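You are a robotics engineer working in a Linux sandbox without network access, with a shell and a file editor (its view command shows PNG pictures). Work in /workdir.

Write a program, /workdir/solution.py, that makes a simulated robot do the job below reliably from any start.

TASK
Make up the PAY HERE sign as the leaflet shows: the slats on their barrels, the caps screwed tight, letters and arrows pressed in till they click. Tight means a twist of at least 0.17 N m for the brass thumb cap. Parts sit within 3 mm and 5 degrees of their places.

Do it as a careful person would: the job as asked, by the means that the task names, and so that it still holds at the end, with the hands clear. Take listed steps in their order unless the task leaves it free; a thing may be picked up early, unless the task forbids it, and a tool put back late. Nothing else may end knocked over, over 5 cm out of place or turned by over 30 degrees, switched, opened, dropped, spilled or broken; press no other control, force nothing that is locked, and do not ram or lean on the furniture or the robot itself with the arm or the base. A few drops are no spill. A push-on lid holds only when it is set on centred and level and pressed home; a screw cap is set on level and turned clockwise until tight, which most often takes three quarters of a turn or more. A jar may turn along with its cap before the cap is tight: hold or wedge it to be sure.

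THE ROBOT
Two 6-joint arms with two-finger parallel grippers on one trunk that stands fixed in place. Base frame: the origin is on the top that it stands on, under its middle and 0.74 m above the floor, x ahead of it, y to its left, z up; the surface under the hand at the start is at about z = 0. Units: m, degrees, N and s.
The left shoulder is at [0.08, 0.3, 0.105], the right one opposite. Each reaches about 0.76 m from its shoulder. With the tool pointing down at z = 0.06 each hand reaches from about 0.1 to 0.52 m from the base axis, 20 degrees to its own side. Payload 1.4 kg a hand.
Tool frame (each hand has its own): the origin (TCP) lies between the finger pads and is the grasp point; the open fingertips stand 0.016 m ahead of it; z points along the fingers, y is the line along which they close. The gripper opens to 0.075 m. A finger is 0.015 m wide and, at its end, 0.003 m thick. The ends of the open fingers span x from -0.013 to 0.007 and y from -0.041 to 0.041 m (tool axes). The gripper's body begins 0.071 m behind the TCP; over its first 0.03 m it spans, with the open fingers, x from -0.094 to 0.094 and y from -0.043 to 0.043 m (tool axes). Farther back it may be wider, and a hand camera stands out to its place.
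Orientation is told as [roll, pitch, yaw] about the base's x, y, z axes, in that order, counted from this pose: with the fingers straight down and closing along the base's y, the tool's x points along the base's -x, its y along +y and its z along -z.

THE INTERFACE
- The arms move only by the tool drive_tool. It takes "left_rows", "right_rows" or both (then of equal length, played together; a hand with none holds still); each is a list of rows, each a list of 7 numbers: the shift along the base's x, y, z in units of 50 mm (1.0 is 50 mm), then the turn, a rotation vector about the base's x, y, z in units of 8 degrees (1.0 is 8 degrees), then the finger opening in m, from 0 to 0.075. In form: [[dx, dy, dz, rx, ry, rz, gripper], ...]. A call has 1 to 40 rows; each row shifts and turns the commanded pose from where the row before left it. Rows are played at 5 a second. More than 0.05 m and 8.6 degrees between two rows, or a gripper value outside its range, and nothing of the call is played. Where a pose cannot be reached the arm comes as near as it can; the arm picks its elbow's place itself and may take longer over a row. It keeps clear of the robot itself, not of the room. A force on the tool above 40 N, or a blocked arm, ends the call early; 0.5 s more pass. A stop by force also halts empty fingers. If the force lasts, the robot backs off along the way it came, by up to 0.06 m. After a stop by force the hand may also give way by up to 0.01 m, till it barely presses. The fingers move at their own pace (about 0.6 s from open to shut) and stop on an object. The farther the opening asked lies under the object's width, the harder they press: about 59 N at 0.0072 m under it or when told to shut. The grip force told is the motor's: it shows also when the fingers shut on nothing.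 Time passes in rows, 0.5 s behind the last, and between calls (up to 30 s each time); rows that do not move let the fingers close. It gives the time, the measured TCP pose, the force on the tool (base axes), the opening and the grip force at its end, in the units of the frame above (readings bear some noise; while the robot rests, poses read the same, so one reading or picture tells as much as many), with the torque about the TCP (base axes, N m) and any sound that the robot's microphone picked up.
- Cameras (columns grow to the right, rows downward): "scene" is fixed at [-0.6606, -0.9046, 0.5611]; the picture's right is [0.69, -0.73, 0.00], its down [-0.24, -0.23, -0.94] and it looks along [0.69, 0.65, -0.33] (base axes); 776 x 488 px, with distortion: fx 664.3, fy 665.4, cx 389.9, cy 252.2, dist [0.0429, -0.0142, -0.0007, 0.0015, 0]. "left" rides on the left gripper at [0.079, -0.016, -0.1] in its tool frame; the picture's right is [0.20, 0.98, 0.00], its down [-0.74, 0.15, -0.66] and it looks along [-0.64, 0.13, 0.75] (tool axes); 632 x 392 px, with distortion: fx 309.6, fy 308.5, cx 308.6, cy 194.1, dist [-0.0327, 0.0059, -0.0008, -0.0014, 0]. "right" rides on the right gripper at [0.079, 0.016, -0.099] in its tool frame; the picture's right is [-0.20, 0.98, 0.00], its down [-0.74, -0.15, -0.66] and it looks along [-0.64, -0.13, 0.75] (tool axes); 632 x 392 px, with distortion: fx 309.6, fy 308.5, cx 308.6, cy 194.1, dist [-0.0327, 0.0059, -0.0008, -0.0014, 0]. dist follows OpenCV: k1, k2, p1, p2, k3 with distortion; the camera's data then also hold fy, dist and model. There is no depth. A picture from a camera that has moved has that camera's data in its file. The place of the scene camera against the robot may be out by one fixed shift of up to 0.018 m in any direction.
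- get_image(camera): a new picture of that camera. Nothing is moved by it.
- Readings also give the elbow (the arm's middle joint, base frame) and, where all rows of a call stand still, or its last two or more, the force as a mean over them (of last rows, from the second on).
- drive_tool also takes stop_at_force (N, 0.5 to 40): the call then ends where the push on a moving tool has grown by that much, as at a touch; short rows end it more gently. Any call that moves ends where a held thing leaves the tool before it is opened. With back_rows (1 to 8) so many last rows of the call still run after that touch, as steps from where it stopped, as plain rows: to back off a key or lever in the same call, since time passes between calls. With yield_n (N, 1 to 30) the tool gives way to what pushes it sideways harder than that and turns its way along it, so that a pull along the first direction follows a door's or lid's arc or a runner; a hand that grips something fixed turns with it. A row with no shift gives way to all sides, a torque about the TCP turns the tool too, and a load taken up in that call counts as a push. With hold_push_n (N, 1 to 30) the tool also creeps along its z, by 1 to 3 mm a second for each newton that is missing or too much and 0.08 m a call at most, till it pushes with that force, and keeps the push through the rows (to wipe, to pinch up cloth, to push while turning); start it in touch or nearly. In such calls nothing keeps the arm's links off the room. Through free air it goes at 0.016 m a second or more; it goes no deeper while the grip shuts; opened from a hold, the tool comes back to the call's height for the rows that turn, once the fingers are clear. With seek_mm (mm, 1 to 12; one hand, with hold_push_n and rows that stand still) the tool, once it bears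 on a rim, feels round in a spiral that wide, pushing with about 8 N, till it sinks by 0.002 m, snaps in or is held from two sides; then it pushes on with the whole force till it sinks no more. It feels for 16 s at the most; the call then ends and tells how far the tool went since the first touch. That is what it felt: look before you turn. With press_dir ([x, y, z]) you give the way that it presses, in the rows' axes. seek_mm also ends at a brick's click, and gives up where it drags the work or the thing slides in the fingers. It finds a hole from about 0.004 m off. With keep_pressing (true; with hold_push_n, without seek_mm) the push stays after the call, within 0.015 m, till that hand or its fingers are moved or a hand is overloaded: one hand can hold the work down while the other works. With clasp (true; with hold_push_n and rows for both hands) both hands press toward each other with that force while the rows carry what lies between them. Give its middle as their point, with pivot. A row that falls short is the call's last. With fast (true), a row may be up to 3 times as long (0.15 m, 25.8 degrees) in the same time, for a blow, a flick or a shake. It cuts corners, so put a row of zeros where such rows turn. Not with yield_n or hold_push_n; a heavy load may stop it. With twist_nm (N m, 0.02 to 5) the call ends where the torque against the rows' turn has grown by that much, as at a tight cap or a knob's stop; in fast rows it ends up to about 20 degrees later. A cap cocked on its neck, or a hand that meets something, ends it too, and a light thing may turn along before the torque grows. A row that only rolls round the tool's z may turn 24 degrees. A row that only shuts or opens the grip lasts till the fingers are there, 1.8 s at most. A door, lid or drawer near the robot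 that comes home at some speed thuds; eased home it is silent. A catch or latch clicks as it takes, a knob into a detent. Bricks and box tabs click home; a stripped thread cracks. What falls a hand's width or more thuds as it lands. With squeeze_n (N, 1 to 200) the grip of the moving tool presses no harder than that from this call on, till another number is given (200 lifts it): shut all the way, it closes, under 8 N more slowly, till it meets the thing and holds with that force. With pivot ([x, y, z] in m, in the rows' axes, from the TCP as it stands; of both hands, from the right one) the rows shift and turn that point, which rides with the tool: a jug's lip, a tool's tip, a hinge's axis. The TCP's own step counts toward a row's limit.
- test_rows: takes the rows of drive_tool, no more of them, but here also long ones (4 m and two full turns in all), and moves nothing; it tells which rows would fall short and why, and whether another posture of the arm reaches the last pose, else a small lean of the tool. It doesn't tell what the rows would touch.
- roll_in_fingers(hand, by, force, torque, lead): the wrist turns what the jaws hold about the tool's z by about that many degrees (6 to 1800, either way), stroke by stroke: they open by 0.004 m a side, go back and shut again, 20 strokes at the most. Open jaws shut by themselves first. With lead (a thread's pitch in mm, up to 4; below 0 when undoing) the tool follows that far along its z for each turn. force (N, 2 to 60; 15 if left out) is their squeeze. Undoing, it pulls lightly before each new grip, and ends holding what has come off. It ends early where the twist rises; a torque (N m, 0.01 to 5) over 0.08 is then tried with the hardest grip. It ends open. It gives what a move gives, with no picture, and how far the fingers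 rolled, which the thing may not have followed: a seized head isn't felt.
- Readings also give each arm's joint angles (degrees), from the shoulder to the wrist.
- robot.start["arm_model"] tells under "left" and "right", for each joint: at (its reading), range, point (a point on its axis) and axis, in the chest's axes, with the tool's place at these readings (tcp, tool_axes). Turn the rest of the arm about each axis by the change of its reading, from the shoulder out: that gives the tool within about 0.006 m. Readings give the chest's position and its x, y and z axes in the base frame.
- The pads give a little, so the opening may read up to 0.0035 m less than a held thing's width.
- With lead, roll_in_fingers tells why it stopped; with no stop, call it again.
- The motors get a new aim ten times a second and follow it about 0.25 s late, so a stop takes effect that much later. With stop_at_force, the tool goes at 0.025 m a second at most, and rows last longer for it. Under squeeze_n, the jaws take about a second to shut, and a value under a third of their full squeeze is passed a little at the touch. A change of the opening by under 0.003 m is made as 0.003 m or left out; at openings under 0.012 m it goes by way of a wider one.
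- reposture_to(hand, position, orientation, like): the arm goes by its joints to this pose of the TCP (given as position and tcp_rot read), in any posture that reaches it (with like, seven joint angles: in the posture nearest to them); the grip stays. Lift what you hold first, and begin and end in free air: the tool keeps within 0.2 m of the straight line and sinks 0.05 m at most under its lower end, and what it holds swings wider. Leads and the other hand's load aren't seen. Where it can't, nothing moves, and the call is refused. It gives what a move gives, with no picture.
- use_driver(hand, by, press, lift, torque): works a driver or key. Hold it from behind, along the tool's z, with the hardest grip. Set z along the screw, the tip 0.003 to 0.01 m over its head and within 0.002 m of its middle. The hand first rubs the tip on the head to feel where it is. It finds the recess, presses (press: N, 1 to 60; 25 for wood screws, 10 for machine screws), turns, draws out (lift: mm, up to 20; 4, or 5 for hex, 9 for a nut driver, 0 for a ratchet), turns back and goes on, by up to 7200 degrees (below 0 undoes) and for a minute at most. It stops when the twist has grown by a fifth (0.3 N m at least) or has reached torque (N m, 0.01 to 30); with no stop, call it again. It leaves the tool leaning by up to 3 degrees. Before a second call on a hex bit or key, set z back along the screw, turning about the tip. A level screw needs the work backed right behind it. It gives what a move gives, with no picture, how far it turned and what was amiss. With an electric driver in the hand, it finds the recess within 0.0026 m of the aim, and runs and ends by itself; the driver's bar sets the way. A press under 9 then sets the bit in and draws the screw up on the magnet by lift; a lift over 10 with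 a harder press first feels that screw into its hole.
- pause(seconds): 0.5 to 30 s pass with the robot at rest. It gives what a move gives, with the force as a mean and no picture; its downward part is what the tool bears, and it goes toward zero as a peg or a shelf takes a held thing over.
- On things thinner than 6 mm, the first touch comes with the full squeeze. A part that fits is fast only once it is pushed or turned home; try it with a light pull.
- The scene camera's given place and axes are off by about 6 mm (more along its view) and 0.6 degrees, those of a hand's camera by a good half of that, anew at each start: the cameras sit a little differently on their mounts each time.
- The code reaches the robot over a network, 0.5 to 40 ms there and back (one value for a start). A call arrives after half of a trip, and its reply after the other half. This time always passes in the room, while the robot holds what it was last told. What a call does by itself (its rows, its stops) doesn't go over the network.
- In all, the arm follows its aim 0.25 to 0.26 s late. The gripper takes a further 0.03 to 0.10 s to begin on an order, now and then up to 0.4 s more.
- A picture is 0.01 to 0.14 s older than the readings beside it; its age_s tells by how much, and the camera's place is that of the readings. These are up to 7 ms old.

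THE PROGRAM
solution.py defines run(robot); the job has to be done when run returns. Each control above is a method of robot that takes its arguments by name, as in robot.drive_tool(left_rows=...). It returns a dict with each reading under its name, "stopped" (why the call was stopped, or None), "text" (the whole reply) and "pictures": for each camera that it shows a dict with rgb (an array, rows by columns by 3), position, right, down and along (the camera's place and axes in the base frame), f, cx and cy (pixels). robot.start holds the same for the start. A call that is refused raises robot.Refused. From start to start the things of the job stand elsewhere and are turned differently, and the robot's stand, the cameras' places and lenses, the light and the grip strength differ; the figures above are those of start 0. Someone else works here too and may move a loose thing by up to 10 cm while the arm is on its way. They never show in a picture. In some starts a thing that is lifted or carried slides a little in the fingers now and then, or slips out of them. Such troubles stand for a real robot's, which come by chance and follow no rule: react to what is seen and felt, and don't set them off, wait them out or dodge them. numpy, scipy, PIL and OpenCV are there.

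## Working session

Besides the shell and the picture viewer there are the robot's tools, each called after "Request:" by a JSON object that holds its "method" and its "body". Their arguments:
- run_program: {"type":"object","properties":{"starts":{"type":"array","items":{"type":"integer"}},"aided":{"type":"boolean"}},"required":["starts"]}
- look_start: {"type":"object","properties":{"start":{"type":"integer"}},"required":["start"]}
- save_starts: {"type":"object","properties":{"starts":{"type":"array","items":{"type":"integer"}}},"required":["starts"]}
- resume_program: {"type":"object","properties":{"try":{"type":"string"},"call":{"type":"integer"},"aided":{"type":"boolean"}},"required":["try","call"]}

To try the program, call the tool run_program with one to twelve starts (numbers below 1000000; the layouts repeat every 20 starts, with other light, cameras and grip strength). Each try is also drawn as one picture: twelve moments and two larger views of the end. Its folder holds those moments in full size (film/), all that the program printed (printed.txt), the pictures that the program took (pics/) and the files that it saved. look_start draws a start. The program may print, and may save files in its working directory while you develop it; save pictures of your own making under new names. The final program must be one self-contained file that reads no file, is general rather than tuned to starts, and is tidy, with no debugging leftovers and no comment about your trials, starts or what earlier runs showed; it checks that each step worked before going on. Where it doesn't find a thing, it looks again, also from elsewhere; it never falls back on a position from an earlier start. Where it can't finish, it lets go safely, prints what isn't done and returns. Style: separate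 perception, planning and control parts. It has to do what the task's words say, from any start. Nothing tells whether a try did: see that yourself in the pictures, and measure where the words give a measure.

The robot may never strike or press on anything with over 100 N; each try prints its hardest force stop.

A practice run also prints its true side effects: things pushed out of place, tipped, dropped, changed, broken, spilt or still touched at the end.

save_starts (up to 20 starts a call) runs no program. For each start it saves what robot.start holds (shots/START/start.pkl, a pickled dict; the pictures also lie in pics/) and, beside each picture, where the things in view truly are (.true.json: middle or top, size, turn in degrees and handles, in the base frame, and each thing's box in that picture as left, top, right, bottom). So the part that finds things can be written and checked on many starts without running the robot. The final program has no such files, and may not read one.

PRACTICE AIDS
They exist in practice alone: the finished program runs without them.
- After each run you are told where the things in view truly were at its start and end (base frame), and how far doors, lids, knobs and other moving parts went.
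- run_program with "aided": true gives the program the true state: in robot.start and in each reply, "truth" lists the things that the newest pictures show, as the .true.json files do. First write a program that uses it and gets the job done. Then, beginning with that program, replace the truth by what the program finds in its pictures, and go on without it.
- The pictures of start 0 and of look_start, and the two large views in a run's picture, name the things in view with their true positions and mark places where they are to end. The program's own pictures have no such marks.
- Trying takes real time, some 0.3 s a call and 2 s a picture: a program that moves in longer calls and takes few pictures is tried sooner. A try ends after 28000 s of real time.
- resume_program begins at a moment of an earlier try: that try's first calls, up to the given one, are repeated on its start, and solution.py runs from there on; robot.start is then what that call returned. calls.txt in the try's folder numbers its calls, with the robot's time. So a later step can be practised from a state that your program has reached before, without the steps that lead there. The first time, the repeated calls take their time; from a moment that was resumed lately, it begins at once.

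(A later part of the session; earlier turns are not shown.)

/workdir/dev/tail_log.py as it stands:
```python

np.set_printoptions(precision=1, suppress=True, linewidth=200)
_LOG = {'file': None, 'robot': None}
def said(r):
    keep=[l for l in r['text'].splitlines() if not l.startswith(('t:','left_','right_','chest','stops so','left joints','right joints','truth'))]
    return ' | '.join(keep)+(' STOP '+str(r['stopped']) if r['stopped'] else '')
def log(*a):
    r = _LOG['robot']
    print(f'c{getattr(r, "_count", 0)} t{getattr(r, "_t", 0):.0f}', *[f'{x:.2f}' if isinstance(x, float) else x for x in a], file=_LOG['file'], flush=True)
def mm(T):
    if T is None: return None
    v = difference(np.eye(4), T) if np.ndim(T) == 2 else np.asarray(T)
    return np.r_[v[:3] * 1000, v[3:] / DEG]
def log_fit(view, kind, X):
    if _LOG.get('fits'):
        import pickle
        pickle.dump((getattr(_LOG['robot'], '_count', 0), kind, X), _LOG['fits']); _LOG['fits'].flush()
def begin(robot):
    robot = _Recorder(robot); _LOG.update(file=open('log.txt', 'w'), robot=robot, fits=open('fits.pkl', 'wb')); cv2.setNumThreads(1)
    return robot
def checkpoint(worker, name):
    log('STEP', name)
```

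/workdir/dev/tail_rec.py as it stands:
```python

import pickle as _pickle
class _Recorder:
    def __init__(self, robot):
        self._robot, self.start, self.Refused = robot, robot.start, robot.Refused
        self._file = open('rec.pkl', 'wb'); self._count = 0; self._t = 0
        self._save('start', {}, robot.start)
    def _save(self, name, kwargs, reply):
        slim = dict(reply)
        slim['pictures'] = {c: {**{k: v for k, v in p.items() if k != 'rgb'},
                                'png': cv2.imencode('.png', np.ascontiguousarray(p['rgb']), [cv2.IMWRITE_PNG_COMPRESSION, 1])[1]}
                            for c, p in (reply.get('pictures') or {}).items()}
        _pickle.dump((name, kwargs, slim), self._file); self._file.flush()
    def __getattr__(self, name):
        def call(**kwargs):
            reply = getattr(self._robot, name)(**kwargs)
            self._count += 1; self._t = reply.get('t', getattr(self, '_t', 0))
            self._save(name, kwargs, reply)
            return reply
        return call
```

```bash
cd /workdir; wc -l src/*.py; cat build.py; python3 dev/wrap.py 2>&1 | tail -30
```

```text
   157 src/10_geometry.py
   146 src/20_parts.py
    80 src/30_arm.py
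   433 src/40_tracking.py
   135 src/45_estimator.py
   392 src/50_finding.py
   416 src/55_world.py
   454 src/60_planning.py
   142 src/70_arms.py
   212 src/80_skills.py
   218 src/85_fitting.py
    79 src/90_job.py
  2864 total
import glob,sys,re
src=''.join(open(f).read() for f in sorted(glob.glob('/workdir/src/[0-9]*.py')))
open('/workdir/dev/sol.py','w').write(src+open('/workdir/dev/tail_rec.py').read()+open('/workdir/dev/tail_log.py').read())
if len(sys.argv)>1 and sys.argv[1]=='final':
    open('/workdir/solution.py','w').write(''.join(l for l in src.splitlines(True) if not l.rstrip().endswith('#D')).rstrip()+'\n')
HAND rc/20_parts.py 114 if steadiness(kind, T) > (0 if tilt_of(T) < 45 * DEG else 5 * DEG) and all(T[2, :3] @ S[2, :3] < 0.995 for S in poses):
HAND 40_tracking.py 190 """The edges of a part that has its direction up upward: its outline, the rims of its well lit faces and its underside's."""
HAND /50_finding.py 165 pattern = np.array([(x, y, weight / 40) for y in along for x, weight in ((-0.016, 0.6), (-0.004, -2), (0.012, 1.4))] + ends)
HAND /50_finding.py 251 for kinds, width, least, contrast in ((white, 0.022, 0.8, 0.085), (("arrow",), 0.045, 0.6, 0.1), (BRASS, 0.042, 0.6, 0.11)):
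HAND rc/55_world.py 122 poses = [stances(kind)[0]] + [flat(0, 0, HEIGHT[kind])] * (kind in LEANING) + [flat(0, 0, LETTER_BODY)] * (holed and kind in LETTERS)
HAND rc/55_world.py 314 """Measures a part anew and tells whether it lies as it did; if it is gone, notes what else the picture shows."""
HAND 60_planning.py 25 # The free ends of the letters' strokes, which take little room to pinch: x, y (mm), outward direction (degrees), width (mm).
HAND 60_planning.py 122 for heading, level in itertools.product(np.arange(0, 360, 7.5) * DEG, (0,) if kind in BRASS else np.arange(-20, 21, 4) * MM):
HAND 60_planning.py 128 width, middle = np.ptp(across), pose(rz(heading)) @ pose(None, (level, (across.min() + across.max()) / 2, middle_of(kind)[2]))
HAND 60_planning.py 153 """Where a toppled part may be turned to: its downward direction as it is let go, its rest, and a cost for what is left to do."""
HAND 60_planning.py 170 """The grasps that turn a part that has toppled into the pose T toward upright; with stay, also those that only move it."""
HAND /85_fitting.py 22 if self.planner.slack(hold.arm.hand, hold.tool_for(raised(seat, np.array([0, LEAD_IN[hold.part.kind]])))).min() < -1 * DEG:
HAND /85_fitting.py 28 self.travel(self.above(hold.tool_for(raised(self.world.place_of(hold.slot), LEAD_IN[hold.part.kind] + 0.006)), 0.02))
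HAND /85_fitting.py 65 """Pushes the part toward a height over its seat, and rubs it about till it is as low as wanted; tells how low it got."""
HAND /85_fitting.py 79 clear, push, sunk = (0.005, 0.008, 0.0032) if kind in SLATS else (0.003, 0.0075, 0.002) if kind == "cap" else (0.003, 0.006, 0.0032)
```

```bash
cd /workdir; cat src/10_geometry.py src/20_parts.py
```

```text
import contextlib
import copy
import functools
import itertools
from collections import Counter
from dataclasses import dataclass, replace

import cv2
import numpy as np
from scipy.spatial import ConvexHull, cKDTree
from scipy.spatial.transform import Rotation

# =====================================================================
# Geometry
# =====================================================================

MM = 0.001
DEG = np.pi / 180
DOWN = np.diag([-1.0, 1.0, -1.0])   # tool axes with the fingers straight down


def about(axis, angle):
    """The rotation about the x, y or z axis (0, 1 or 2), for an angle or an array of them."""
    i, j = (axis + 1) % 3, (axis + 2) % 3
    R = np.zeros(np.shape(angle) + (3, 3))
    R[..., axis, axis] = 1
    R[..., i, i] = R[..., j, j] = np.cos(angle)
    R[..., j, i] = np.sin(angle)
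    R[..., i, j] = -R[..., j, i]
    return R


rx, ry, rz = (functools.partial(about, axis) for axis in range(3))


def pose(rotation=None, position=(0, 0, 0)):
    rotation = np.eye(3) if rotation is None else rotation
    T = np.zeros(rotation.shape[:-2] + (4, 4))
    T[..., :3, :3], T[..., :3, 3], T[..., 3, 3] = rotation, position, 1
    return T


def flat(x, y, z, yaw=0.0):
    return pose(rz(yaw), (x, y, z))


def inv(T):
    return pose(T[:3, :3].T, -T[:3, :3].T @ T[:3, 3])


def apply(T, points):
    """Points carried by a pose; with an array of poses, one cloud for each."""
    shift = T[:3, 3] if T.ndim == 2 else T[..., None, :3, 3]
    return np.asarray(points) @ np.swapaxes(T[..., :3, :3], -1, -2) + shift


def moved(T, shift):
    return pose(T[..., :3, :3], T[..., :3, 3] + shift)


def raised(T, height):
    """The pose T, or an array of them, lifted by a height or an array of heights."""
    return pose(T[..., :3, :3] + np.zeros(np.shape(height) + (1, 1)),
                T[..., :3, 3] + np.multiply.outer(height, (0, 0, 1)))


def turn(vector):
    return cv2.Rodrigues(np.asarray(vector, float))[0]


def turn_vector(rotation):
    return Rotation.from_matrix(rotation).as_rotvec()


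def step(v):
    """The pose change for a 6-vector of shift and rotation."""
    return pose(turn(v[3:]), v[:3])


def difference(A, B):
    """The 6-vector that leads from pose A to pose B, in A's axes."""
    T = inv(A) @ B
    return np.r_[T[:3, 3], turn_vector(T[:3, :3])]


def blend(A, B, share):
    return A @ step(difference(A, B) * share)


def skew(v):
    return np.array([[0, -v[2], v[1]], [v[2], 0, -v[0]], [-v[1], v[0], 0]])


def adjoint(T):
    """Carries a small pose change from T's own axes to those T is given in."""
    A = np.zeros((6, 6))
    A[:3, :3] = A[3:, 3:] = T[:3, :3]
    A[:3, 3:] = skew(T[:3, 3]) @ T[:3, :3]
    return A


def norm(v):
    return np.linalg.norm(v, axis=-1)


def wrap(angle):
    return (angle + np.pi) % (2 * np.pi) - np.pi


def yaw_of(T):
    return np.arctan2(T[1, 0] - T[0, 1], T[0, 0] + T[1, 1])


def tilt_of(T):
    return np.arccos(np.clip(T[2, 2], -1, 1))


def angle_between(A, B):
    return float(norm(difference(A, B)[3:]))


def gap(A, B):
    """The level distance between two poses."""
    return float(np.hypot(*(A[:2, 3] - B[:2, 3])))


def to_line(points, start, end):
    """The distance of points from a stretch of line."""
    way, offset = np.subtract(end, start), points - start
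    share = np.clip(np.sum(offset * way, axis=-1) / np.sum(way * way, axis=-1), 0, 1)
    return norm(offset - share[..., None] * way)


def to_box(points, middle, half):
    """The distance of points from an upright box; negative inside."""
    beyond = np.abs(points - middle) - half
    return norm(np.maximum(beyond, 0)) + np.minimum(beyond.max(axis=-1), 0)


def spread(shift, height, tilt, yaw):
    """Standard deviations of a pose, from millimetres and degrees."""
    return np.array([shift * MM, shift * MM, height * MM, tilt * DEG, tilt * DEG, yaw * DEG])


def circle(radius, count, centre=(0, 0)):
    a = np.arange(count) * 2 * np.pi / count
    return np.c_[np.cos(a), np.sin(a)] * radius + centre


def rectangle(length, width):
    return np.array([(-1, -1), (1, -1), (1, 1), (-1, 1)]) * (length / 2, width / 2)


def at_height(points, z):
    return np.c_[points, np.full(len(points), z)]


# =====================================================================
# The parts and the plan of the sign (the leaflet)
#
# Every part has its origin in the middle of its top face, with x to the
# right and y to the top of the finished sign.
# =====================================================================

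PLATE_SIZE = (0.330, 0.170, 0.018)
SLAT_SIZE = (0.300, 0.056, 0.012)
STUD_X, STUD_Y, STUD_LENGTH, STUD_RADIUS = 0.136, 0.038, 0.040, 0.0038
BARREL_RADIUS, BARREL_HEIGHT, BORE_RADIUS = 0.010, 0.020, 0.0044
CAP_RADIUS, CAP_HEIGHT = 0.0125, 0.0145
LETTER_BODY, PEG_LENGTH, PEG_RADIUS, PEG_HOLE_RADIUS, END_HOLE_RADIUS = 0.012, 0.008, 0.002, 0.0023, 0.0043
PEGBOARD_HEIGHT, BOX_HEIGHT, LEAFLET_WIDTH, LEAFLET_LEAN = 0.012, 0.07, 0.42, 15 * DEG
LETTER_PITCH, LETTER_ROUNDING, PLATE_ROUNDING = 0.048, 0.0005, 0.002
SLAT_TOP = BARREL_HEIGHT + SLAT_SIZE[2]   # above the plate
ROWS = {"oak": ("arrow", "P", "A", "Y", "arrow"), "walnut": ("H", "E", "R", "E")}
ROW_Y = {"oak": STUD_Y, "walnut": -STUD_Y}
STUDS = [(x, y) for y in (STUD_Y, -STUD_Y) for x in (-STUD_X, STUD_X)]

# Outlines in mm, anticlockwise round the material; then the two pegs.
OUTLINES = {
    "arrow": [[(0, -22), (17.1, -1.4), (6.2, -1.4), (6.2, 22), (-6.2, 22), (-6.2, -1.4), (-17.1, -1.4)]],
    "P": [[(-16, -22), (-5.6, -22), (-5.6, -5.3), (2, -5.3), (7.3, -4.4), (11.9, -1.6), (15, 3), (16, 8.4),
           (15, 13.7), (11.9, 18.3), (7.3, 21.1), (2, 22), (-16, 22)],
          [(-5.6, 3.7), (-5.6, 13), (2, 13), (5.3, 11.7), (6.6, 8.4), (5.3, 5), (2, 3.7)]],
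    "A": [[(-19.2, -22), (-8.4, -22), (-6, -13.3), (6, -13.3), (8.4, -22), (19.2, -22), (5.8, 22), (-5.8, 22)],
          [(-3.5, -5.3), (0, 6.1), (3.5, -5.3)]],
    "Y": [[(-5.15, -22), (5.15, -22), (5.15, -3.1), (18.55, 22), (7.4, 22), (0, 8.9), (-7.4, 22), (-18.55, 22),
           (-5.15, -3.1)]],
    "H": [[(-16.3, -22), (-5.9, -22), (-5.9, -4.5), (5.9, -4.5), (5.9, -22), (16.3, -22), (16.3, 22), (5.9, 22),
           (5.9, 4.5), (-5.9, 4.5), (-5.9, 22), (-16.3, 22)]],
    "E": [[(-14.4, -22), (14.4, -22), (14.4, -13), (-4, -13), (-4, -4.5), (11.4, -4.5), (11.4, 4.5), (-4, 4.5),
           (-4, 13), (14.4, 13), (14.4, 22), (-14.4, 22)]],
    "R": [[(-16.8, -22), (-6.4, -22), (-6.4, -5), (-2.6, -5), (5.4, -22), (16.8, -22), (7.7, -3.3), (11.6, -0.8),
           (14.4, 3.3), (15.4, 8.5), (14.4, 13.7), (11.3, 18.3), (6.7, 21.1), (1.4, 22), (-16.8, 22)],
          [(-6.4, 4), (-6.4, 13), (1.4, 13), (4.7, 11.7), (6, 8.5), (4.7, 5.3), (1.4, 4)]],
}
PEGS = {
    "arrow": [(0, 15), (0, -10)], "P": [(1.1, 17.5), (-10.9, -16)], "A": [(0, 14), (12, -16)],
    "Y": [(9.6, 16), (0, -16)], "H": [(-11, 15), (11, -15)], "E": [(6.8, 17.5), (-9.2, -16)],
    "R": [(-11.5, 16), (8.7, -16.4)],
}
OUTLINES = {kind: [np.array(ring) * MM for ring in rings] for kind, rings in OUTLINES.items()}
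PEGS = {kind: np.array(pegs) * MM for kind, pegs in PEGS.items()}
LETTERS = tuple(OUTLINES)
BRASS = ("barrel", "cap")
SLATS = tuple(ROWS)
LEANING = ("A", "Y")   # these two always tip over their pegs on a bare top
HEIGHT = {"plate": PLATE_SIZE[2], "barrel": BARREL_HEIGHT, "cap": CAP_HEIGHT,
          **dict.fromkeys(SLATS, SLAT_SIZE[2]), **dict.fromkeys(LETTERS, LETTER_BODY + PEG_LENGTH)}
LEAD_IN = {"barrel": STUD_LENGTH, "cap": STUD_LENGTH - SLAT_TOP, **dict.fromkeys(SLATS, STUD_LENGTH - BARREL_HEIGHT),
           **dict.fromkeys(LETTERS, PEG_LENGTH)}   # from the first touch to the seat
THREAD_PITCH, THREAD_LENGTH = 0.00125, 0.005


def letter_x(slat, index):
    return (index - (len(ROWS[slat]) - 1) / 2) * LETTER_PITCH


def peg_holes(slat):
    return np.vstack([PEGS[kind] + (letter_x(slat, i), 0) for i, kind in enumerate(ROWS[slat])])


def footprint(kind):
    if kind in LETTERS:
        return OUTLINES[kind][0]
    if kind in BRASS:
        return circle(BARREL_RADIUS if kind == "barrel" else CAP_RADIUS, 16)
    return rectangle(*(PLATE_SIZE if kind == "plate" else SLAT_SIZE)[:2])


def corners(kind):
    """Points whose hull holds the part's body."""
    depth = LETTER_BODY if kind in LETTERS else HEIGHT[kind]
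    return np.vstack([at_height(footprint(kind), 0), at_height(footprint(kind), -depth)])


@functools.lru_cache(maxsize=None)
def middle_of(kind):
    """The centre of mass."""
    outer, *holes = (cv2.moments(np.float32(ring / MM)) for ring in OUTLINES.get(kind, [footprint(kind)]))
    area, x, y = (outer[m] - sum(hole[m] for hole in holes) for m in ("m00", "m10", "m01"))
    return np.array([x / area * MM, y / area * MM, corners(kind)[:, 2].mean()])


def extremes(kind):
    """Points whose hull holds the whole part."""
    return np.vstack([corners(kind)]
                     + [at_height(circle(PEG_RADIUS, 8, peg), -HEIGHT[kind]) for peg in PEGS.get(kind, ())])


def laid(kind, down):
    """The pose in which a part touches a top at the height 0 with this direction of its own downward."""
    axis = np.cross(down, (0, 0, -1)) + (0, 1e-9, 0)
    R = turn(axis / norm(axis) * np.arctan2(norm(axis), -down[2]))
    return pose(R, (*-R[:2] @ middle_of(kind), -np.min(extremes(kind) @ R[2])))


def steadiness(kind, T):
    """By what angle a part that is laid in the pose T can be tipped before it falls over."""
    points = apply(T, extremes(kind))
    support = cv2.convexHull(np.float32(points[points[:, 2] < 0.0002, :2] / MM))
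    return np.arctan2(cv2.pointPolygonTest(support, (0, 0), True) * MM, apply(T, middle_of(kind))[2])


@functools.lru_cache(maxsize=None)
def stances(kind):
    """The poses in which a part can rest on a level top, from the most upright one on."""
    if kind not in LETTERS:
        return [laid(kind, down) for down in ((0, 0, -1), (1, 0, 0), (0, 0, 1))[:{"barrel": 2, "cap": 3}.get(kind, 1)]]
    faces, poses = ConvexHull(extremes(kind)).equations[:, :3], []
    for T in (laid(kind, down) for down in faces[np.argsort(faces[:, 2])]):
        if steadiness(kind, T) > (0 if tilt_of(T) < 45 * DEG else 5 * DEG) and all(T[2, :3] @ S[2, :3] < 0.995 for S in poses):
            poses.append(T)
    return poses


def flipped(kind, T):
    """The pose in which a symmetrical part fills the same space, but with its face and its underside swapped."""
    return T @ pose((rx if kind == "E" else ry)(np.pi), (0, 0, corners(kind)[:, 2].min()))


def likest(kind, T, other):
    """Of the poses in which a part is just as in the pose T, the one that is nearest to the other pose."""
    if kind == "barrel" and T[:3, 2] @ other[:3, 2] < -0.5:
        T = flipped(kind, T)
    spin = yaw_of(inv(T) @ other)
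    return T @ pose(rz(spin if kind in BRASS else np.pi * (kind == "H" and abs(spin) > np.pi / 2)))


def overturn(T):
    """0 for a part that is upright or leans, 1 for one on its side and 2 for one that is upside down."""
    return round(tilt_of(T) / (90 * DEG))


def levelled(kind, T):
    """The pose T of a toppled part, tipped about its middle into the stance that it is near to, if any."""
    spin = rz(np.arctan2(-T[2, 1], -T[2, 0]) if kind in BRASS else 0)
    up = max((T[:3, :3] @ spin @ S[2, :3] for S in stances(kind)), key=lambda up: up[2])
    if not overturn(T) or up[2] < np.cos(12 * DEG):
        return T
    middle = apply(T, middle_of(kind))
    return pose(turn(np.cross(up, (0, 0, 1))), middle) @ moved(T, -middle)
```

```bash
cd /workdir; cat src/30_arm.py src/40_tracking.py
```

```text
# =====================================================================
# The robot's model
# =====================================================================

SIDE = {"left": 1, "right": -1}
HANDS = tuple(SIDE)
OTHER = {"left": "right", "right": "left"}
BASE = {hand: np.array([0.06, 0.3 * side, 0.105]) for hand, side in SIDE.items()}
SHOULDER_OUT, UPPER_ARM, FOREARM, WRIST_LINK, ELBOW_BEND = 0.02, 0.26403, 0.25225, 0.074, 13.76 * DEG
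TOOL = pose(np.array([[0, 0, 1], [0, 1, 0], [-1, 0, 0]]), (0.1663, 0, -0.044))
JOINT_LOW = np.array([-145, -88, 12, -88, -88, -118]) * DEG
JOINT_HIGH = np.array([145, 118, 175, 88, 88, 118]) * DEG
MAX_OPENING = 0.075
FINGERTIP, FINGER_CORNER = 0.016, 0.0055   # along the tool's z and x
CAMERA_MOUNT = {
    hand: pose(Rotation.from_matrix(np.array([[0.2030 * s, 0.9792, 0], [-0.7387, 0.1531 * s, -0.6564],
                                              [-0.6427, 0.1333 * s, 0.7544]]).T).as_matrix(),
               (0.079, -0.0164 * s, -0.099))
    for hand, s in SIDE.items()}

# The edges of the finger on the +y side, from its tip up, with y counted from its pad.
FINGER_OUTER = np.array([(6.5, 2.0, 15.8), (7.4, 6.45, -13.0), (7.9, 22.4, -52.6), (7.9, 23.5, -66)]) * MM
FINGER_FRONT = np.array([(5.2, -0.3, 15.1), (4.4, 0.1, -5.6), (5.1, 3.3, -62.1)]) * MM
FINGER_BACK = np.array([(-5.6, 0, 15.7), (-16.5, -0.2, 3.0), (-63.5, 2.7, -50.6)]) * MM


def joint_frames(hand, q):
    """The frames of the six joints and, last, the tool's; q may be an array of readings."""
    q = np.moveaxis(q, -1, 0)
    links = (pose(rz(q[0]), BASE[hand]), pose(ry(q[1] - np.pi / 2), (SHOULDER_OUT, 0, 0)),
             pose(ry(q[2] - ELBOW_BEND), (UPPER_ARM, 0, 0)), pose(ry(q[3] + ELBOW_BEND), (FOREARM, 0, 0)),
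             pose(rz(q[4]), (WRIST_LINK, 0, 0)), pose(rx(q[5])), TOOL)
    return list(itertools.accumulate(links, np.matmul))


def forward(hand, q):
    return joint_frames(hand, q)[-1]


def inverse(hand, T, least_bend=0.0):
    """The joint angles for a tool pose or an array of them; for one that is too far, the elbow keeps its least bend."""
    flange = T @ inv(TOOL)
    x, y, z = np.moveaxis(flange[..., :3, 3] - BASE[hand], -1, 0)
    swing = np.arctan2(y, x)
    c, s = np.cos(swing)[..., None], np.sin(swing)[..., None]
    out, across = c * flange[..., 0, :3] + s * flange[..., 1, :3], c * flange[..., 1, :3] - s * flange[..., 0, :3]
    sway = np.arcsin(np.clip(across[..., 0], -1, 1))
    pitch = np.arctan2(-flange[..., 2, 0], out[..., 0])
    roll = np.arctan2(-across[..., 2], across[..., 1])
    r, z = np.hypot(x, y) - SHOULDER_OUT - WRIST_LINK * np.cos(pitch), z + WRIST_LINK * np.sin(pitch)
    cosine = np.clip((r * r + z * z - UPPER_ARM ** 2 - FOREARM ** 2) / (2 * UPPER_ARM * FOREARM), -1,
                     np.cos(least_bend))
    elbow = np.arccos(cosine)
    rise = np.arctan2(z, r) + np.arctan2(FOREARM * np.sin(elbow), UPPER_ARM + FOREARM * cosine)
    return np.stack([swing, np.pi / 2 - rise, elbow + ELBOW_BEND, pitch + rise - elbow - ELBOW_BEND, sway, roll], -1)


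def body_room(hand, q, opening, load=()):
    """How much nearer the hand and the points of its load may come to the robot's own body."""
    frames = joint_frames(hand, q)
    y = opening / 2
    balls = np.array([(0, side * (y + 0.003), -0.002, 0) for side in (-1, 1)]
                     + [(-0.042, side * (y + 0.006), -0.03, 0) for side in (-1, 1)]
                     + [(x, side * 0.046, -0.065, 0) for x in (-0.088, -0.04, 0.007) for side in (-1, 0, 1)]
                     + [(0.075, -0.018 * SIDE[hand], -0.144, 0.019), (-0.044, 0, -0.166, 0.035)]
                     + [(*point, -0.004) for point in load])
    points = np.concatenate([apply(frames[-1], balls[:, :3]), frames[3][..., None, :3, 3]], axis=-2)
    shoulder, elbow = (frame[..., None, :3, 3] for frame in frames[1:3])
    other = BASE[OTHER[hand]]
    room = [to_box(points, base * (1, 1, 0), (0.012, 0.087, 0.046)) - 0.033 for base in BASE.values()]
    room += [norm(points - shoulder - (0, 0, 0.021)) - 0.048, to_line(points, shoulder, elbow) - 0.055,
             to_line(points, other, other + (0, 0, UPPER_ARM)) - 0.063,
             to_line(points, (-0.003, 0, 0.05), (-0.217, 0, 0.55)) - 0.053, to_box(points, 0, (0.053, 0.053, 0.062))]
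    return np.min(np.min(room, axis=0) - np.r_[balls[:, 3], 0.076], axis=-1)


def finger_points(points, side, opening):
    return (np.asarray(points) + (0, opening / 2, 0)) * (1, side, 1)


# =====================================================================
# Perception: pictures, and fitting a model's edges to them
# =====================================================================

# Colour mixes that grow as an edge is crossed from the inside out; ANY takes every change.
RED_FALLS, RED_RISES, BLUE_FALLS = (-1, 0, 0), (1, 0, 0), (0, 0, -1)
REDNESS_FALLS, YELLOW_FALLS, ANY = (-0.7, 0.7, 0), (-0.5, -0.2, 0.7), (0, 0, 0)
LIGHT_RISES, LIGHT_FALLS = (0.33, 0.33, 0.33), (-0.33, -0.33, -0.33)
HIDDEN = 9.0


@dataclass
class Edges:
    """Points on a model's edges, with the edge's direction, its outside and its colour change."""
    points: np.ndarray
    along: np.ndarray
    outward: np.ndarray
    mix: np.ndarray

    def __len__(self):
        return len(self.points)

    def __getitem__(self, keep):
        return Edges(self.points[keep], self.along[keep], self.outward[keep], self.mix[keep])

    def mixed(self, mix):
        return Edges(self.points, self.along, self.outward, np.broadcast_to(mix, self.points.shape))

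    def placed(self, T):
        return Edges(apply(T, self.points), self.along @ T[:3, :3].T, self.outward @ T[:3, :3].T, self.mix)

    def facing(self, eye):
        """Which points have their side face turned to the eye."""
        sight = eye - self.points
        return np.sum(sight * self.outward, axis=1) / norm(sight)

    @staticmethod
    def join(parts):
        return Edges(*(np.vstack([getattr(p, name) for p in parts]) for name in ("points", "along", "outward", "mix")))


def line_edges(start, end, outward, spacing, mix, margin=0.0012):
    length = norm(end - start)
    margin = min(margin, length / 2)
    count = max(1, int((length - 2 * margin) / spacing + 1))
    along = (end - start) / length
    points = start + along * (margin + (np.arange(count)[:, None] + 0.5) / count * (length - 2 * margin))
    return Edges(points, *(np.tile(v, (count, 1)).astype(float) for v in (along, outward, mix)))


def ring_edges(ring, z, spacing, mix, margin=0.0012):
    ring = at_height(ring, z)
    return Edges.join([line_edges(a, b, np.cross(b - a, (0, 0, 1)) / norm(b - a), spacing, mix, margin)
                       for a, b in zip(ring, np.roll(ring, -1, axis=0))])


def circle_edges(centre, z, radius, count, mix):
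    outward = at_height(circle(1.0, count), 0)
    return Edges(outward * radius + (*centre, z), np.cross((0, 0, 1), outward), outward, np.tile(mix, (count, 1)))


def cylinder_sides(centre, top, bottom, radius, eye, mix):
    sight = eye[:2] - centre
    spread_angle = np.arccos(min(1.0, radius / max(norm(sight), 1e-6)))
    sides = []
    for sign in (-1, 1):
        outward = rz(np.arctan2(sight[1], sight[0]) + sign * spread_angle)[:, 0]
        sides.append(line_edges(outward * radius + (*centre, top), outward * radius + (*centre, bottom),
                                outward, 0.002, mix))
    return Edges.join(sides)


LETTER_EDGES = {kind: Edges.join([ring_edges(ring, 0, 0.0022, BLUE_FALLS) for ring in rings])
                for kind, rings in OUTLINES.items()}
SLAT_RIM = ring_edges(footprint("oak"), 0, 0.008, ANY, 0.003)
SLAT_HOLES = {slat: Edges.join([circle_edges(c, 0, PEG_HOLE_RADIUS, 8, RED_RISES) for c in peg_holes(slat)]
                               + [circle_edges((x, 0), 0, END_HOLE_RADIUS, 14, RED_RISES) for x in (-STUD_X, STUD_X)])
              for slat in SLATS}
PLATE_RIM = ring_edges(footprint("plate"), 0, 0.006, RED_RISES, 0.004)
TOP_MARKS = [np.array([(-5.3, 71.8), (5.3, 71.8), (0, 82.8)]) * MM + (x, 0) for x in (-0.0196, 0.0196)]
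PLATE_MARKS = Edges.join([ring_edges(mark, 0, 0.002, RED_FALLS, 0.002) for mark in TOP_MARKS])


@functools.lru_cache(maxsize=None)
def letter_mask(kind):
    mask = np.zeros((120, 120), np.uint8)
    return cv2.fillPoly(mask, [np.round(ring[:, ::-1] * 2000 + 60).astype(np.int32) for ring in OUTLINES[kind]], 1)


def in_letter(kind, points):
    """Which points lie within a letter's outline."""
    cells = np.clip(np.round(points[..., :2] * 2000 + 60).astype(int), 0, 119)
    return letter_mask(kind)[cells[..., 0], cells[..., 1]] > 0


def rounded_edges(rim, z, inward, eye, radius=LETTER_ROUNDING):
    """Where the rounded edge at the height z shows as an outline; inward is the way along z into the body."""
    sight = eye - rim.points - (0, 0, z)
    angle = np.arctan2(np.abs(np.sum(sight * rim.outward, axis=1)), sight[:, 2])[:, None]
    shift = (np.cos(angle) - 1) * rim.outward + (1 - np.sin(angle)) * np.array([0, 0, inward])
    return replace(rim, points=rim.points + (0, 0, z) + radius * shift)


def outline_edges(kind, eye):
    """The edges by which a part stands out from whatever lies behind it, as in the fingers."""
    if kind not in LETTERS:
        edges = model_edges(kind, eye)
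        return edges.mixed(ANY) if kind in BRASS else edges
    rim = LETTER_EDGES[kind].mixed(REDNESS_FALLS if kind == "arrow" else ANY)
    side_pixels = rim.facing(eye) * LETTER_BODY * 310 / norm(eye)
    fading = 3 if kind == "arrow" else 1   # red fades into the shade toward the foot
    top, foot = rounded_edges(rim, 0, -1, eye), rounded_edges(rim, -LETTER_BODY, 1, eye, fading * LETTER_ROUNDING)
    sight = (eye - foot.points)[:, :2] / (eye[2] + LETTER_BODY)
    way = (foot.points + rim.outward * 0.0012)[:, :2] + sight * np.linspace(0.2, 1.1, 5)[:, None, None] * LETTER_BODY
    return Edges.join([top[side_pixels < 0.3], foot[~in_letter(kind, way).any(axis=0) & (side_pixels > 3)]])


def model_edges(kind, eye):
    """The edges of a part that show from the point eye, given in the part's axes."""
    if kind == "arrow":
        rim = LETTER_EDGES[kind]
        crease = replace(rim, points=rim.points - LETTER_ROUNDING / 2 * (rim.outward + (0, 0, 0.6)))
        return Edges.join([outline_edges(kind, eye), crease[rim.facing(eye) > 0.15].mixed(RED_FALLS)])
    if kind in LETTERS:
        return LETTER_EDGES[kind]
    if kind in BRASS:
        radius, bevel = (BARREL_RADIUS, 0) if kind == "barrel" else (CAP_RADIUS, 0.0006)
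        rim = circle_edges((0, 0), -bevel, radius - bevel / 2, 36, YELLOW_FALLS)
        foot = circle_edges((0, 0), bevel / 2 - HEIGHT[kind], radius, 36, YELLOW_FALLS)
        parts = [rim[rim.facing(eye) < 0], foot[foot.facing(eye) > 0.05],
                 cylinder_sides(np.zeros(2), -bevel, -HEIGHT[kind], radius, eye, YELLOW_FALLS)]
        if kind == "barrel":
            parts += [circle_edges((0, 0), 0, BORE_RADIUS, 20, RED_RISES), rim[rim.facing(eye) > 0.15].mixed(RED_FALLS)]
        return Edges.join(parts)
    if kind in SLATS:
        facing = SLAT_RIM.facing(eye)
        against_top = YELLOW_FALLS if kind == "oak" else ANY
        return Edges.join([SLAT_HOLES[kind], SLAT_RIM[facing < -0.01].mixed(against_top),
                           SLAT_RIM[facing > 0.45].mixed(RED_FALLS)])
    facing = PLATE_RIM.facing(eye)
    top, foot = (rounded_edges(PLATE_RIM, z, inward, eye, PLATE_ROUNDING)
                 for z, inward in ((0, -1), (-HEIGHT[kind], 1)))
    studs = [circle_edges(stud, STUD_LENGTH, STUD_RADIUS - 0.0009, 12, BLUE_FALLS)
             for stud in STUDS if norm(eye - (*stud, STUD_LENGTH)) < 0.22]
    return Edges.join([top[facing < -0.01], foot[facing > 0.05],
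                       PLATE_RIM[facing > 0.45].mixed((0, -1, 0)), PLATE_MARKS]
                      + studs)


@functools.lru_cache(maxsize=None)
def folds(kind):
    """The edges all round a part's body, and for each point the normals of the two faces that meet there."""
    if kind in BRASS:
        rim, depth = circle_edges((0, 0), 0, footprint(kind).max(), 36, ANY), HEIGHT[kind]
    else:
        rim, depth = LETTER_EDGES[kind], LETTER_BODY
    up = np.tile((0, 0, 1.0), (len(rim), 1))
    pieces = [(rim, up), (rim.placed(flat(0, 0, -depth)), -up)]
    for ring in OUTLINES.get(kind, ()):
        normals = np.cross(at_height(np.roll(ring, -1, axis=0) - ring, 0), (0, 0, 1))
        normals /= norm(normals)[:, None]
        for corner, before, after in zip(ring, np.roll(normals, 1, axis=0), normals):
            if np.cross(before, after)[2] > 0:
                edges = line_edges(np.r_[corner, 0], np.r_[corner, -depth], before, 0.0022, ANY)
                pieces.append((edges, np.tile(after, (len(edges), 1))))
    edges = Edges.join([edges for edges, _ in pieces])
    return edges, edges.outward, np.vstack([normals for _, normals in pieces])


def unhidden(kind, edges, eye):
    """The edge points that a letter's own body does not hide."""
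    sight = eye - edges.points
    way = edges.points + sight / norm(sight)[:, None] * np.arange(0.002, 0.05, 0.003)[:, None, None]
    inner = np.all([in_letter(kind, way + (*aside, 0)) for aside in circle(0.0008, 4)], axis=0)
    return edges[~np.any(inner & (np.abs(way[..., 2] + LETTER_BODY / 2) < LETTER_BODY / 2 - 0.0004), axis=0)]


def underside_edges(kind, eye):
    """What shows of a letter's pegs, or of the hole in a brass part's foot."""
    beyond = -HEIGHT[kind] - eye[2]
    if kind in BRASS:
        hole = circle_edges((0, 0), -HEIGHT[kind], BORE_RADIUS, 20, RED_RISES if kind == "barrel" else ANY)
        return hole[:len(hole) * (beyond > 0.22 * norm(eye))]
    tips = Edges.join([circle_edges(peg, -HEIGHT[kind], PEG_RADIUS, 8, ANY) for peg in PEGS[kind]])
    sides = [cylinder_sides(peg, -LETTER_BODY, -HEIGHT[kind], PEG_RADIUS, eye, ANY) for peg in PEGS[kind]]
    return unhidden(kind, Edges.join(sides + [tips[tips.facing(eye) * beyond < 0]]), eye)


def toppled_edges(kind, up, eye):
    """The edges of a part that has its direction up upward: its outline, the rims of its well lit faces and its underside's."""
    edges, first, second = folds(kind)
    sight = eye - edges.points
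    shown = np.array([np.sum(sight * normals, axis=1) > 0.05 * norm(sight) for normals in (first, second)])
    outline, sole = replace(edges, outward=first + second), shown[0] != shown[1]
    if kind in BRASS:
        parts = [outline[sole].mixed(YELLOW_FALLS), underside_edges(kind, eye),
                 cylinder_sides(np.zeros(2), 0, -HEIGHT[kind], footprint(kind).max(), eye, YELLOW_FALLS)]
        if kind == "barrel" and eye[2] > 0.22 * norm(eye):
            parts.append(circle_edges((0, 0), 0, BORE_RADIUS, 20, RED_RISES))
        return Edges.join(parts)
    light = np.maximum([first @ up, second @ up], 0)
    creases = replace(edges, outward=(second - first) * np.sign(light[0] - light[1])[:, None])
    creases, lit = creases[shown.all(axis=0) & (np.abs(light[0] - light[1]) > 0.5)], np.sum(light * shown, axis=0) > 0.5
    parts = ([outline[sole].mixed(REDNESS_FALLS), creases.mixed(RED_FALLS)] if kind == "arrow" else
             [outline[sole & lit].mixed(BLUE_FALLS), outline[sole & ~lit], creases.mixed(BLUE_FALLS)])
    return Edges.join([unhidden(kind, Edges.join(parts), eye), underside_edges(kind, eye)])


def finger_edges(eye, opening):
    """The outline of both fingers, in the tool's axes."""
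    parts = []
    for side in (-1, 1):
        outer = finger_points(FINGER_OUTER, side, opening)
        pad_shows = (eye[1] - side * opening / 2) * side < 0
        inner = finger_points(FINGER_BACK if pad_shows else FINGER_FRONT, side, opening)
        parts += [line_edges(a, b, (0, side, 0), 0.002, LIGHT_RISES, 0.002) for a, b in zip(outer[:2], outer[1:3])]
        if opening > 0.008:
            parts += [line_edges(a, b, (0, -side, 0), 0.003, LIGHT_RISES, 0.003) for a, b in zip(inner, inner[1:])]
        tip = finger_points([(FINGER_OUTER[0] + FINGER_FRONT[0]) / 2] * 3, side, opening)
        parts.append(Edges(tip, *(np.tile(v, (3, 1)) for v in ((0, 1.0, 0), (0, 0, 1.0), LIGHT_RISES))))
    edges = Edges.join(parts)
    return edges[edges.points[:, 2] > -0.045]


class View:
    """A hand camera's picture, with the arm's readings at that moment."""

    def __init__(self, hand, picture, opening, lag=0.0):
        self.hand, self.opening, self.lag = hand, opening, lag
        self.rgb = np.asarray(picture["rgb"], np.uint8)
        self.focal = np.array([picture["f"], picture.get("fy", picture["f"])])
        self.centre = np.array([picture["cx"], picture["cy"]])
        self.dist = np.array(picture.get("dist", np.zeros(5)), float)
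        axes = Rotation.from_matrix(np.c_[picture["right"], picture["down"], picture["along"]]).as_matrix()
        self.camera = pose(axes, picture["position"])   # as read; replaced by the estimate
        self.q = inverse(hand, self.camera @ inv(CAMERA_MOUNT[hand]))
        self.mount = CAMERA_MOUNT[hand]
        self.white = np.full(3, 150.0, np.float32)   # the table's colour

    def colours(self, blur):
        """The picture with the table's colour as 1."""
        return cv2.GaussianBlur(self.rgb / self.white, (0, 0), blur)

    def softened(self, blur):
        view = copy.copy(self)
        view.rgb = cv2.GaussianBlur(self.rgb, (0, 0), blur)
        return view

    @functools.lru_cache(maxsize=2)
    def slopes(self):
        smooth = self.colours(0.8) * 150
        return [cv2.Sobel(smooth, cv2.CV_32F, 1 - k, k, scale=1 / 8) for k in (0, 1)]

    @property
    def tool(self):
        return self.camera @ inv(self.mount)

    def project(self, points):
        """Pixels for points in the camera's axes; those far outside the picture stay outside."""
        depth = np.maximum(points[..., 2], 0.005)
        x, y = points[..., 0] / depth, points[..., 1] / depth
        k1, k2, p1, p2 = self.dist[:4]
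        r2 = np.minimum(x * x + y * y, 3.0)
        radial = 1 + k1 * r2 + k2 * r2 * r2
        xc, yc = np.clip(x, -2, 2), np.clip(y, -2, 2)
        u = x * radial + 2 * p1 * xc * yc + p2 * (r2 + 2 * xc * xc)
        v = y * radial + p1 * (r2 + 2 * yc * yc) + 2 * p2 * xc * yc
        return np.stack([u, v], axis=-1) * self.focal + self.centre

    def pixels(self, points):
        return self.project(apply(inv(self.camera), points))

    def ground(self, pixels, z):
        """The points at the height z that lie behind these pixels."""
        K = np.array([[self.focal[0], 0, self.centre[0]], [0, self.focal[1], self.centre[1]], [0, 0, 1]])
        plane = cv2.undistortPoints(np.asarray(pixels, float).reshape(-1, 1, 2), K, self.dist)[:, 0]
        rays = at_height(plane, 1) @ self.camera[:3, :3].T
        return self.camera[:3, 3] + rays * ((z - self.camera[2, 3]) / np.minimum(rays[:, 2], -0.05))[:, None]

    @staticmethod
    def sample(image, pixels, method=cv2.INTER_LINEAR, outside=0.0):
        """The image's values at an array of pixels."""
        grid = pixels.reshape(-1, 2).astype(np.float32)
        count = len(grid)
        grid = np.vstack([grid, np.zeros((1024 - count % 1024, 2), np.float32)]).reshape(-1, 1024, 2)
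        values = cv2.remap(image, grid, None, method, borderValue=outside)
        return values.reshape(-1, *image.shape[2:])[:count].reshape(pixels.shape[:-1] + image.shape[2:])

    def shows(self, cover, inside):
        """Which of these points, given in the camera's axes, nothing hides."""
        height = inside @ self.camera[2, :3] + self.camera[2, 3]
        over = self.sample(cover, self.project(inside), cv2.INTER_NEAREST, HIDDEN)
        return (over < height + 0.002) & (inside[..., 2] > 0.02)

    def change(self, pixels, normals, mix):
        """How fast the colour mix grows along the normals."""
        slope = sum(self.sample(image, pixels) * normals[..., k:k + 1] for k, image in enumerate(self.slopes()))
        return np.where(np.any(mix, axis=-1), np.sum(slope * mix, axis=-1), 0.5 * norm(slope))

    def blot(self, cover, inside, height, grow):
        if inside[:, 2].min() > 0.01:
            hull = cv2.convexHull(np.clip(self.project(inside), -3000, 3000).round().astype(np.int32))
            cv2.fillConvexPoly(cover, hull, height)
            cv2.polylines(cover, [hull], True, height, 2 * grow + 1)

    def cover(self, bodies=(), grow=3):
        """For each pixel, the height of what stands in front: the gripper or one of these clouds of points."""
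        cover = np.full(self.rgb.shape[:2], HIDDEN, np.float32)
        cover[3:-3, 3:-3] = -1
        for body in sorted(bodies, key=lambda points: points[:, 2].max()):
            self.blot(cover, apply(inv(self.camera), body), float(body[:, 2].max()), grow)
        cover[:3] = cover[-3:] = cover[:, :3] = cover[:, -3:] = HIDDEN
        tip = np.vstack([FINGER_OUTER[:2], FINGER_FRONT[:2], FINGER_BACK[:2]])
        root = np.vstack([FINGER_OUTER[1:], FINGER_FRONT[1:], FINGER_BACK[1:]])
        half = max(0.048, self.opening / 2 + 0.026)
        rack = [(x, y, z) for x in (0.0, 0.009) for y in (-half, half) for z in (-0.060, -0.09)]
        for piece in [finger_points(piece, side, self.opening) for piece in (tip, root) for side in (-1, 1)] + [rack]:
            self.blot(cover, apply(inv(self.mount), piece), HIDDEN, grow)
        return cover

    def trace(self, edges, X):
        """The pixels of a model's edges and their outward normals, for its pose X in the camera."""
        pixels = self.project(apply(X, edges.points))
        along = self.project(apply(X, edges.points + edges.along * 1e-4)) - pixels
        outward = self.project(apply(X, edges.points + edges.outward * 1e-4)) - pixels
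        normals = along[:, ::-1] * (1, -1) / np.maximum(norm(along), 1e-9)[:, None]
        return pixels, normals * np.where(np.sum(normals * outward, axis=1) < 0, -1, 1)[:, None]


@dataclass
class Fit:
    """A model's pose in the camera; the picture alone says weight @ change + misfit = 0."""
    X: np.ndarray
    weight: np.ndarray
    misfit: np.ndarray
    shown: float            # share of the edge points that are visible
    met: np.ndarray         # for each of those, whether the picture has an edge there
    crosswise: np.ndarray   # the same, for the edges that run across the model's x
    scatter: float          # pixels
    strain: float           # how much picture and prior disagree

    @property
    def found(self):
        return float(self.met.mean())

    @property
    def soundness(self):
        """As found; but long edges alone meet a picture anywhere along their length, so the others count apart."""
        return min(self.found, (self.crosswise.sum() + 8) / (len(self.crosswise) + 8))

    def weakened(self, factor):
        return replace(self, weight=self.weight / factor, misfit=self.misfit / factor)


def edge_search(view, pixels, normals, mix, reach):
    """Offsets along the normals to the nearest clear edges, and their strengths."""
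    offsets = np.arange(-reach - 0.5, reach + 0.6, 0.5)
    lines = pixels[:, None] + normals[:, None] * offsets[:, None]
    aside = normals[:, None, ::-1] * (1, -1)
    slope = sum(view.change(lines + k * aside, normals[:, None], mix[:, None]) for k in (-1, 0, 1)) / 3
    before, here, after = slope[:, :-2], slope[:, 1:-1], slope[:, 2:]
    merit = np.where((here >= before) & (here > after), np.sqrt(np.maximum(here, 0)), 0)
    best = np.argmax(merit * np.exp(-0.5 * (offsets[1:-1] / reach) ** 2), axis=1)
    rows = np.arange(len(best))
    last = len(offsets) - 1
    low, peak, high = (slope[rows, np.clip(best + k, 0, last)] for k in (-1, 1, 3))
    fine = np.clip(0.5 * (low - high) / np.minimum(low - 2 * peak + high, -1e-6), -0.5, 0.5)
    return offsets[best + 1] + fine, merit[rows, best] ** 2


def fit_edges(view, edges_from, start, sigma, cover, reaches=(6, 3, 2, 1.5), prior=None):
    """Fits a model to the picture from the pose start; prior and sigma say what is known without it."""
    X, prior = start, start if prior is None else prior
    belief = np.diag(1 / sigma) if np.ndim(sigma) == 1 else np.linalg.cholesky(np.linalg.inv(sigma)).T
    belief = np.block([[belief, np.zeros((6, 1))], [np.zeros((1, 6)), 1 / 0.2]])
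    for reach in reaches:
        edges = edges_from(inv(X)[:3, 3])
        pixels, normals = view.trace(edges, X)
        seen = view.shows(cover, apply(X, edges.points))
        if seen.sum() < 10:
            return None
        edges, pixels, normals = edges[seen], pixels[seen], normals[seen]
        offset, strength = edge_search(view, pixels, normals, edges.mix, reach)
        clear = np.clip((strength - 0.8) / 2.5, 0, 1)
        target = pixels + normals * offset[:, None]
        noise = 0.25 * np.sqrt(max(1.0, clear.sum() / 40))
        bloom = 0.0
        for width in (reach, max(0.5 * reach, 0.9), max(0.35 * reach, 0.8)):
            inside = apply(X, edges.points)
            residual = np.sum(normals * (view.project(inside) - target), axis=1) + bloom
            pull = normals * view.focal / inside[:, 2:]
            pull = np.c_[pull, -np.sum(pull * inside[:, :2], axis=1) / inside[:, 2]] @ X[:3, :3]
            w = np.sqrt(clear) * np.clip(1 - (residual / (1.5 * width)) ** 2, 0, 1) / noise
            J = np.c_[pull, np.cross(edges.points, pull), np.ones(len(w))] * w[:, None]
            off = np.r_[difference(prior, X), bloom]
            change = -np.linalg.solve(J.T @ J + belief.T @ belief, J.T @ (residual * w) + belief.T @ belief @ off)
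            X, bloom = X @ step(change[:6]), bloom + change[6]
    residual = residual + (J @ change) / np.maximum(w, 1e-9)
    rows = np.vstack([np.c_[J[:, 6], J[:, :6], residual * w], np.r_[belief[6, 6], np.zeros(6), belief[6, 6] * bloom]])
    reduced = np.linalg.qr(rows, mode="r")[1:7, 1:]
    met = (clear > 0.2) & (np.abs(residual) < 0.9)
    scatter = float(np.sqrt(np.mean(residual[met] ** 2))) if met.any() else 9.0
    strain = float(np.sum(reduced[:, 6] ** 2) + np.sum((belief[:6, :6] @ difference(prior, X)) ** 2))
    return Fit(X, reduced[:, :6], reduced[:, 6], float(seen.mean()), met, met[np.abs(edges.outward[:, 0]) > 0.5],
               scatter, strain)


def best_match(view, edges_from, candidates, cover, soft=5.0):
    """The candidate pose (in the camera) whose edges meet the picture's best, and its score from 0 to 1."""
    candidates = np.asarray(candidates)
    edges = edges_from(inv(candidates[len(candidates) // 2])[:3, 3])
    edges = edges[::max(1, len(edges) // 70)]
    turns, shifts = candidates[:, :3, :3].transpose(0, 2, 1), candidates[:, None, :3, 3]
    pixels, along, outward = (view.project(p @ turns + shifts) for p in (
        edges.points, edges.points + edges.along * 1e-4, edges.points + edges.outward * 1e-4))
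    normals = (along - pixels)[..., ::-1] * (1, -1)
    normals /= np.maximum(norm(normals), 1e-9)[..., None]
    normals *= np.sign(np.sum(normals * (outward - pixels), axis=-1))[..., None]
    seen = view.shows(cover, edges.points @ turns + shifts)
    merit = np.clip(np.tanh(view.change(pixels, normals, edges.mix) / soft), -0.3, 1)
    score = np.sum(merit * seen, axis=1) / np.maximum(seen.sum(axis=1), max(8, 0.7 * seen.sum(axis=1).max()))
    return candidates[np.argmax(score)], float(score.max())


def jiggled(T, shift, pace, yaws=(0.0,)):
    """Poses on a grid round T, shifted in its own plane and turned about its own z."""
    steps = np.arange(-round(shift / pace), round(shift / pace) + 1) * pace
    turned = np.array([T @ pose(rz(yaw)) for yaw in yaws])
    poses = np.repeat(turned[None], len(steps) ** 2, axis=0)
    poses[:, :, :3, 3] += (np.array(list(itertools.product(steps, steps))) @ T[:3, :2].T)[:, None]
    return poses.reshape(-1, 4, 4)
```

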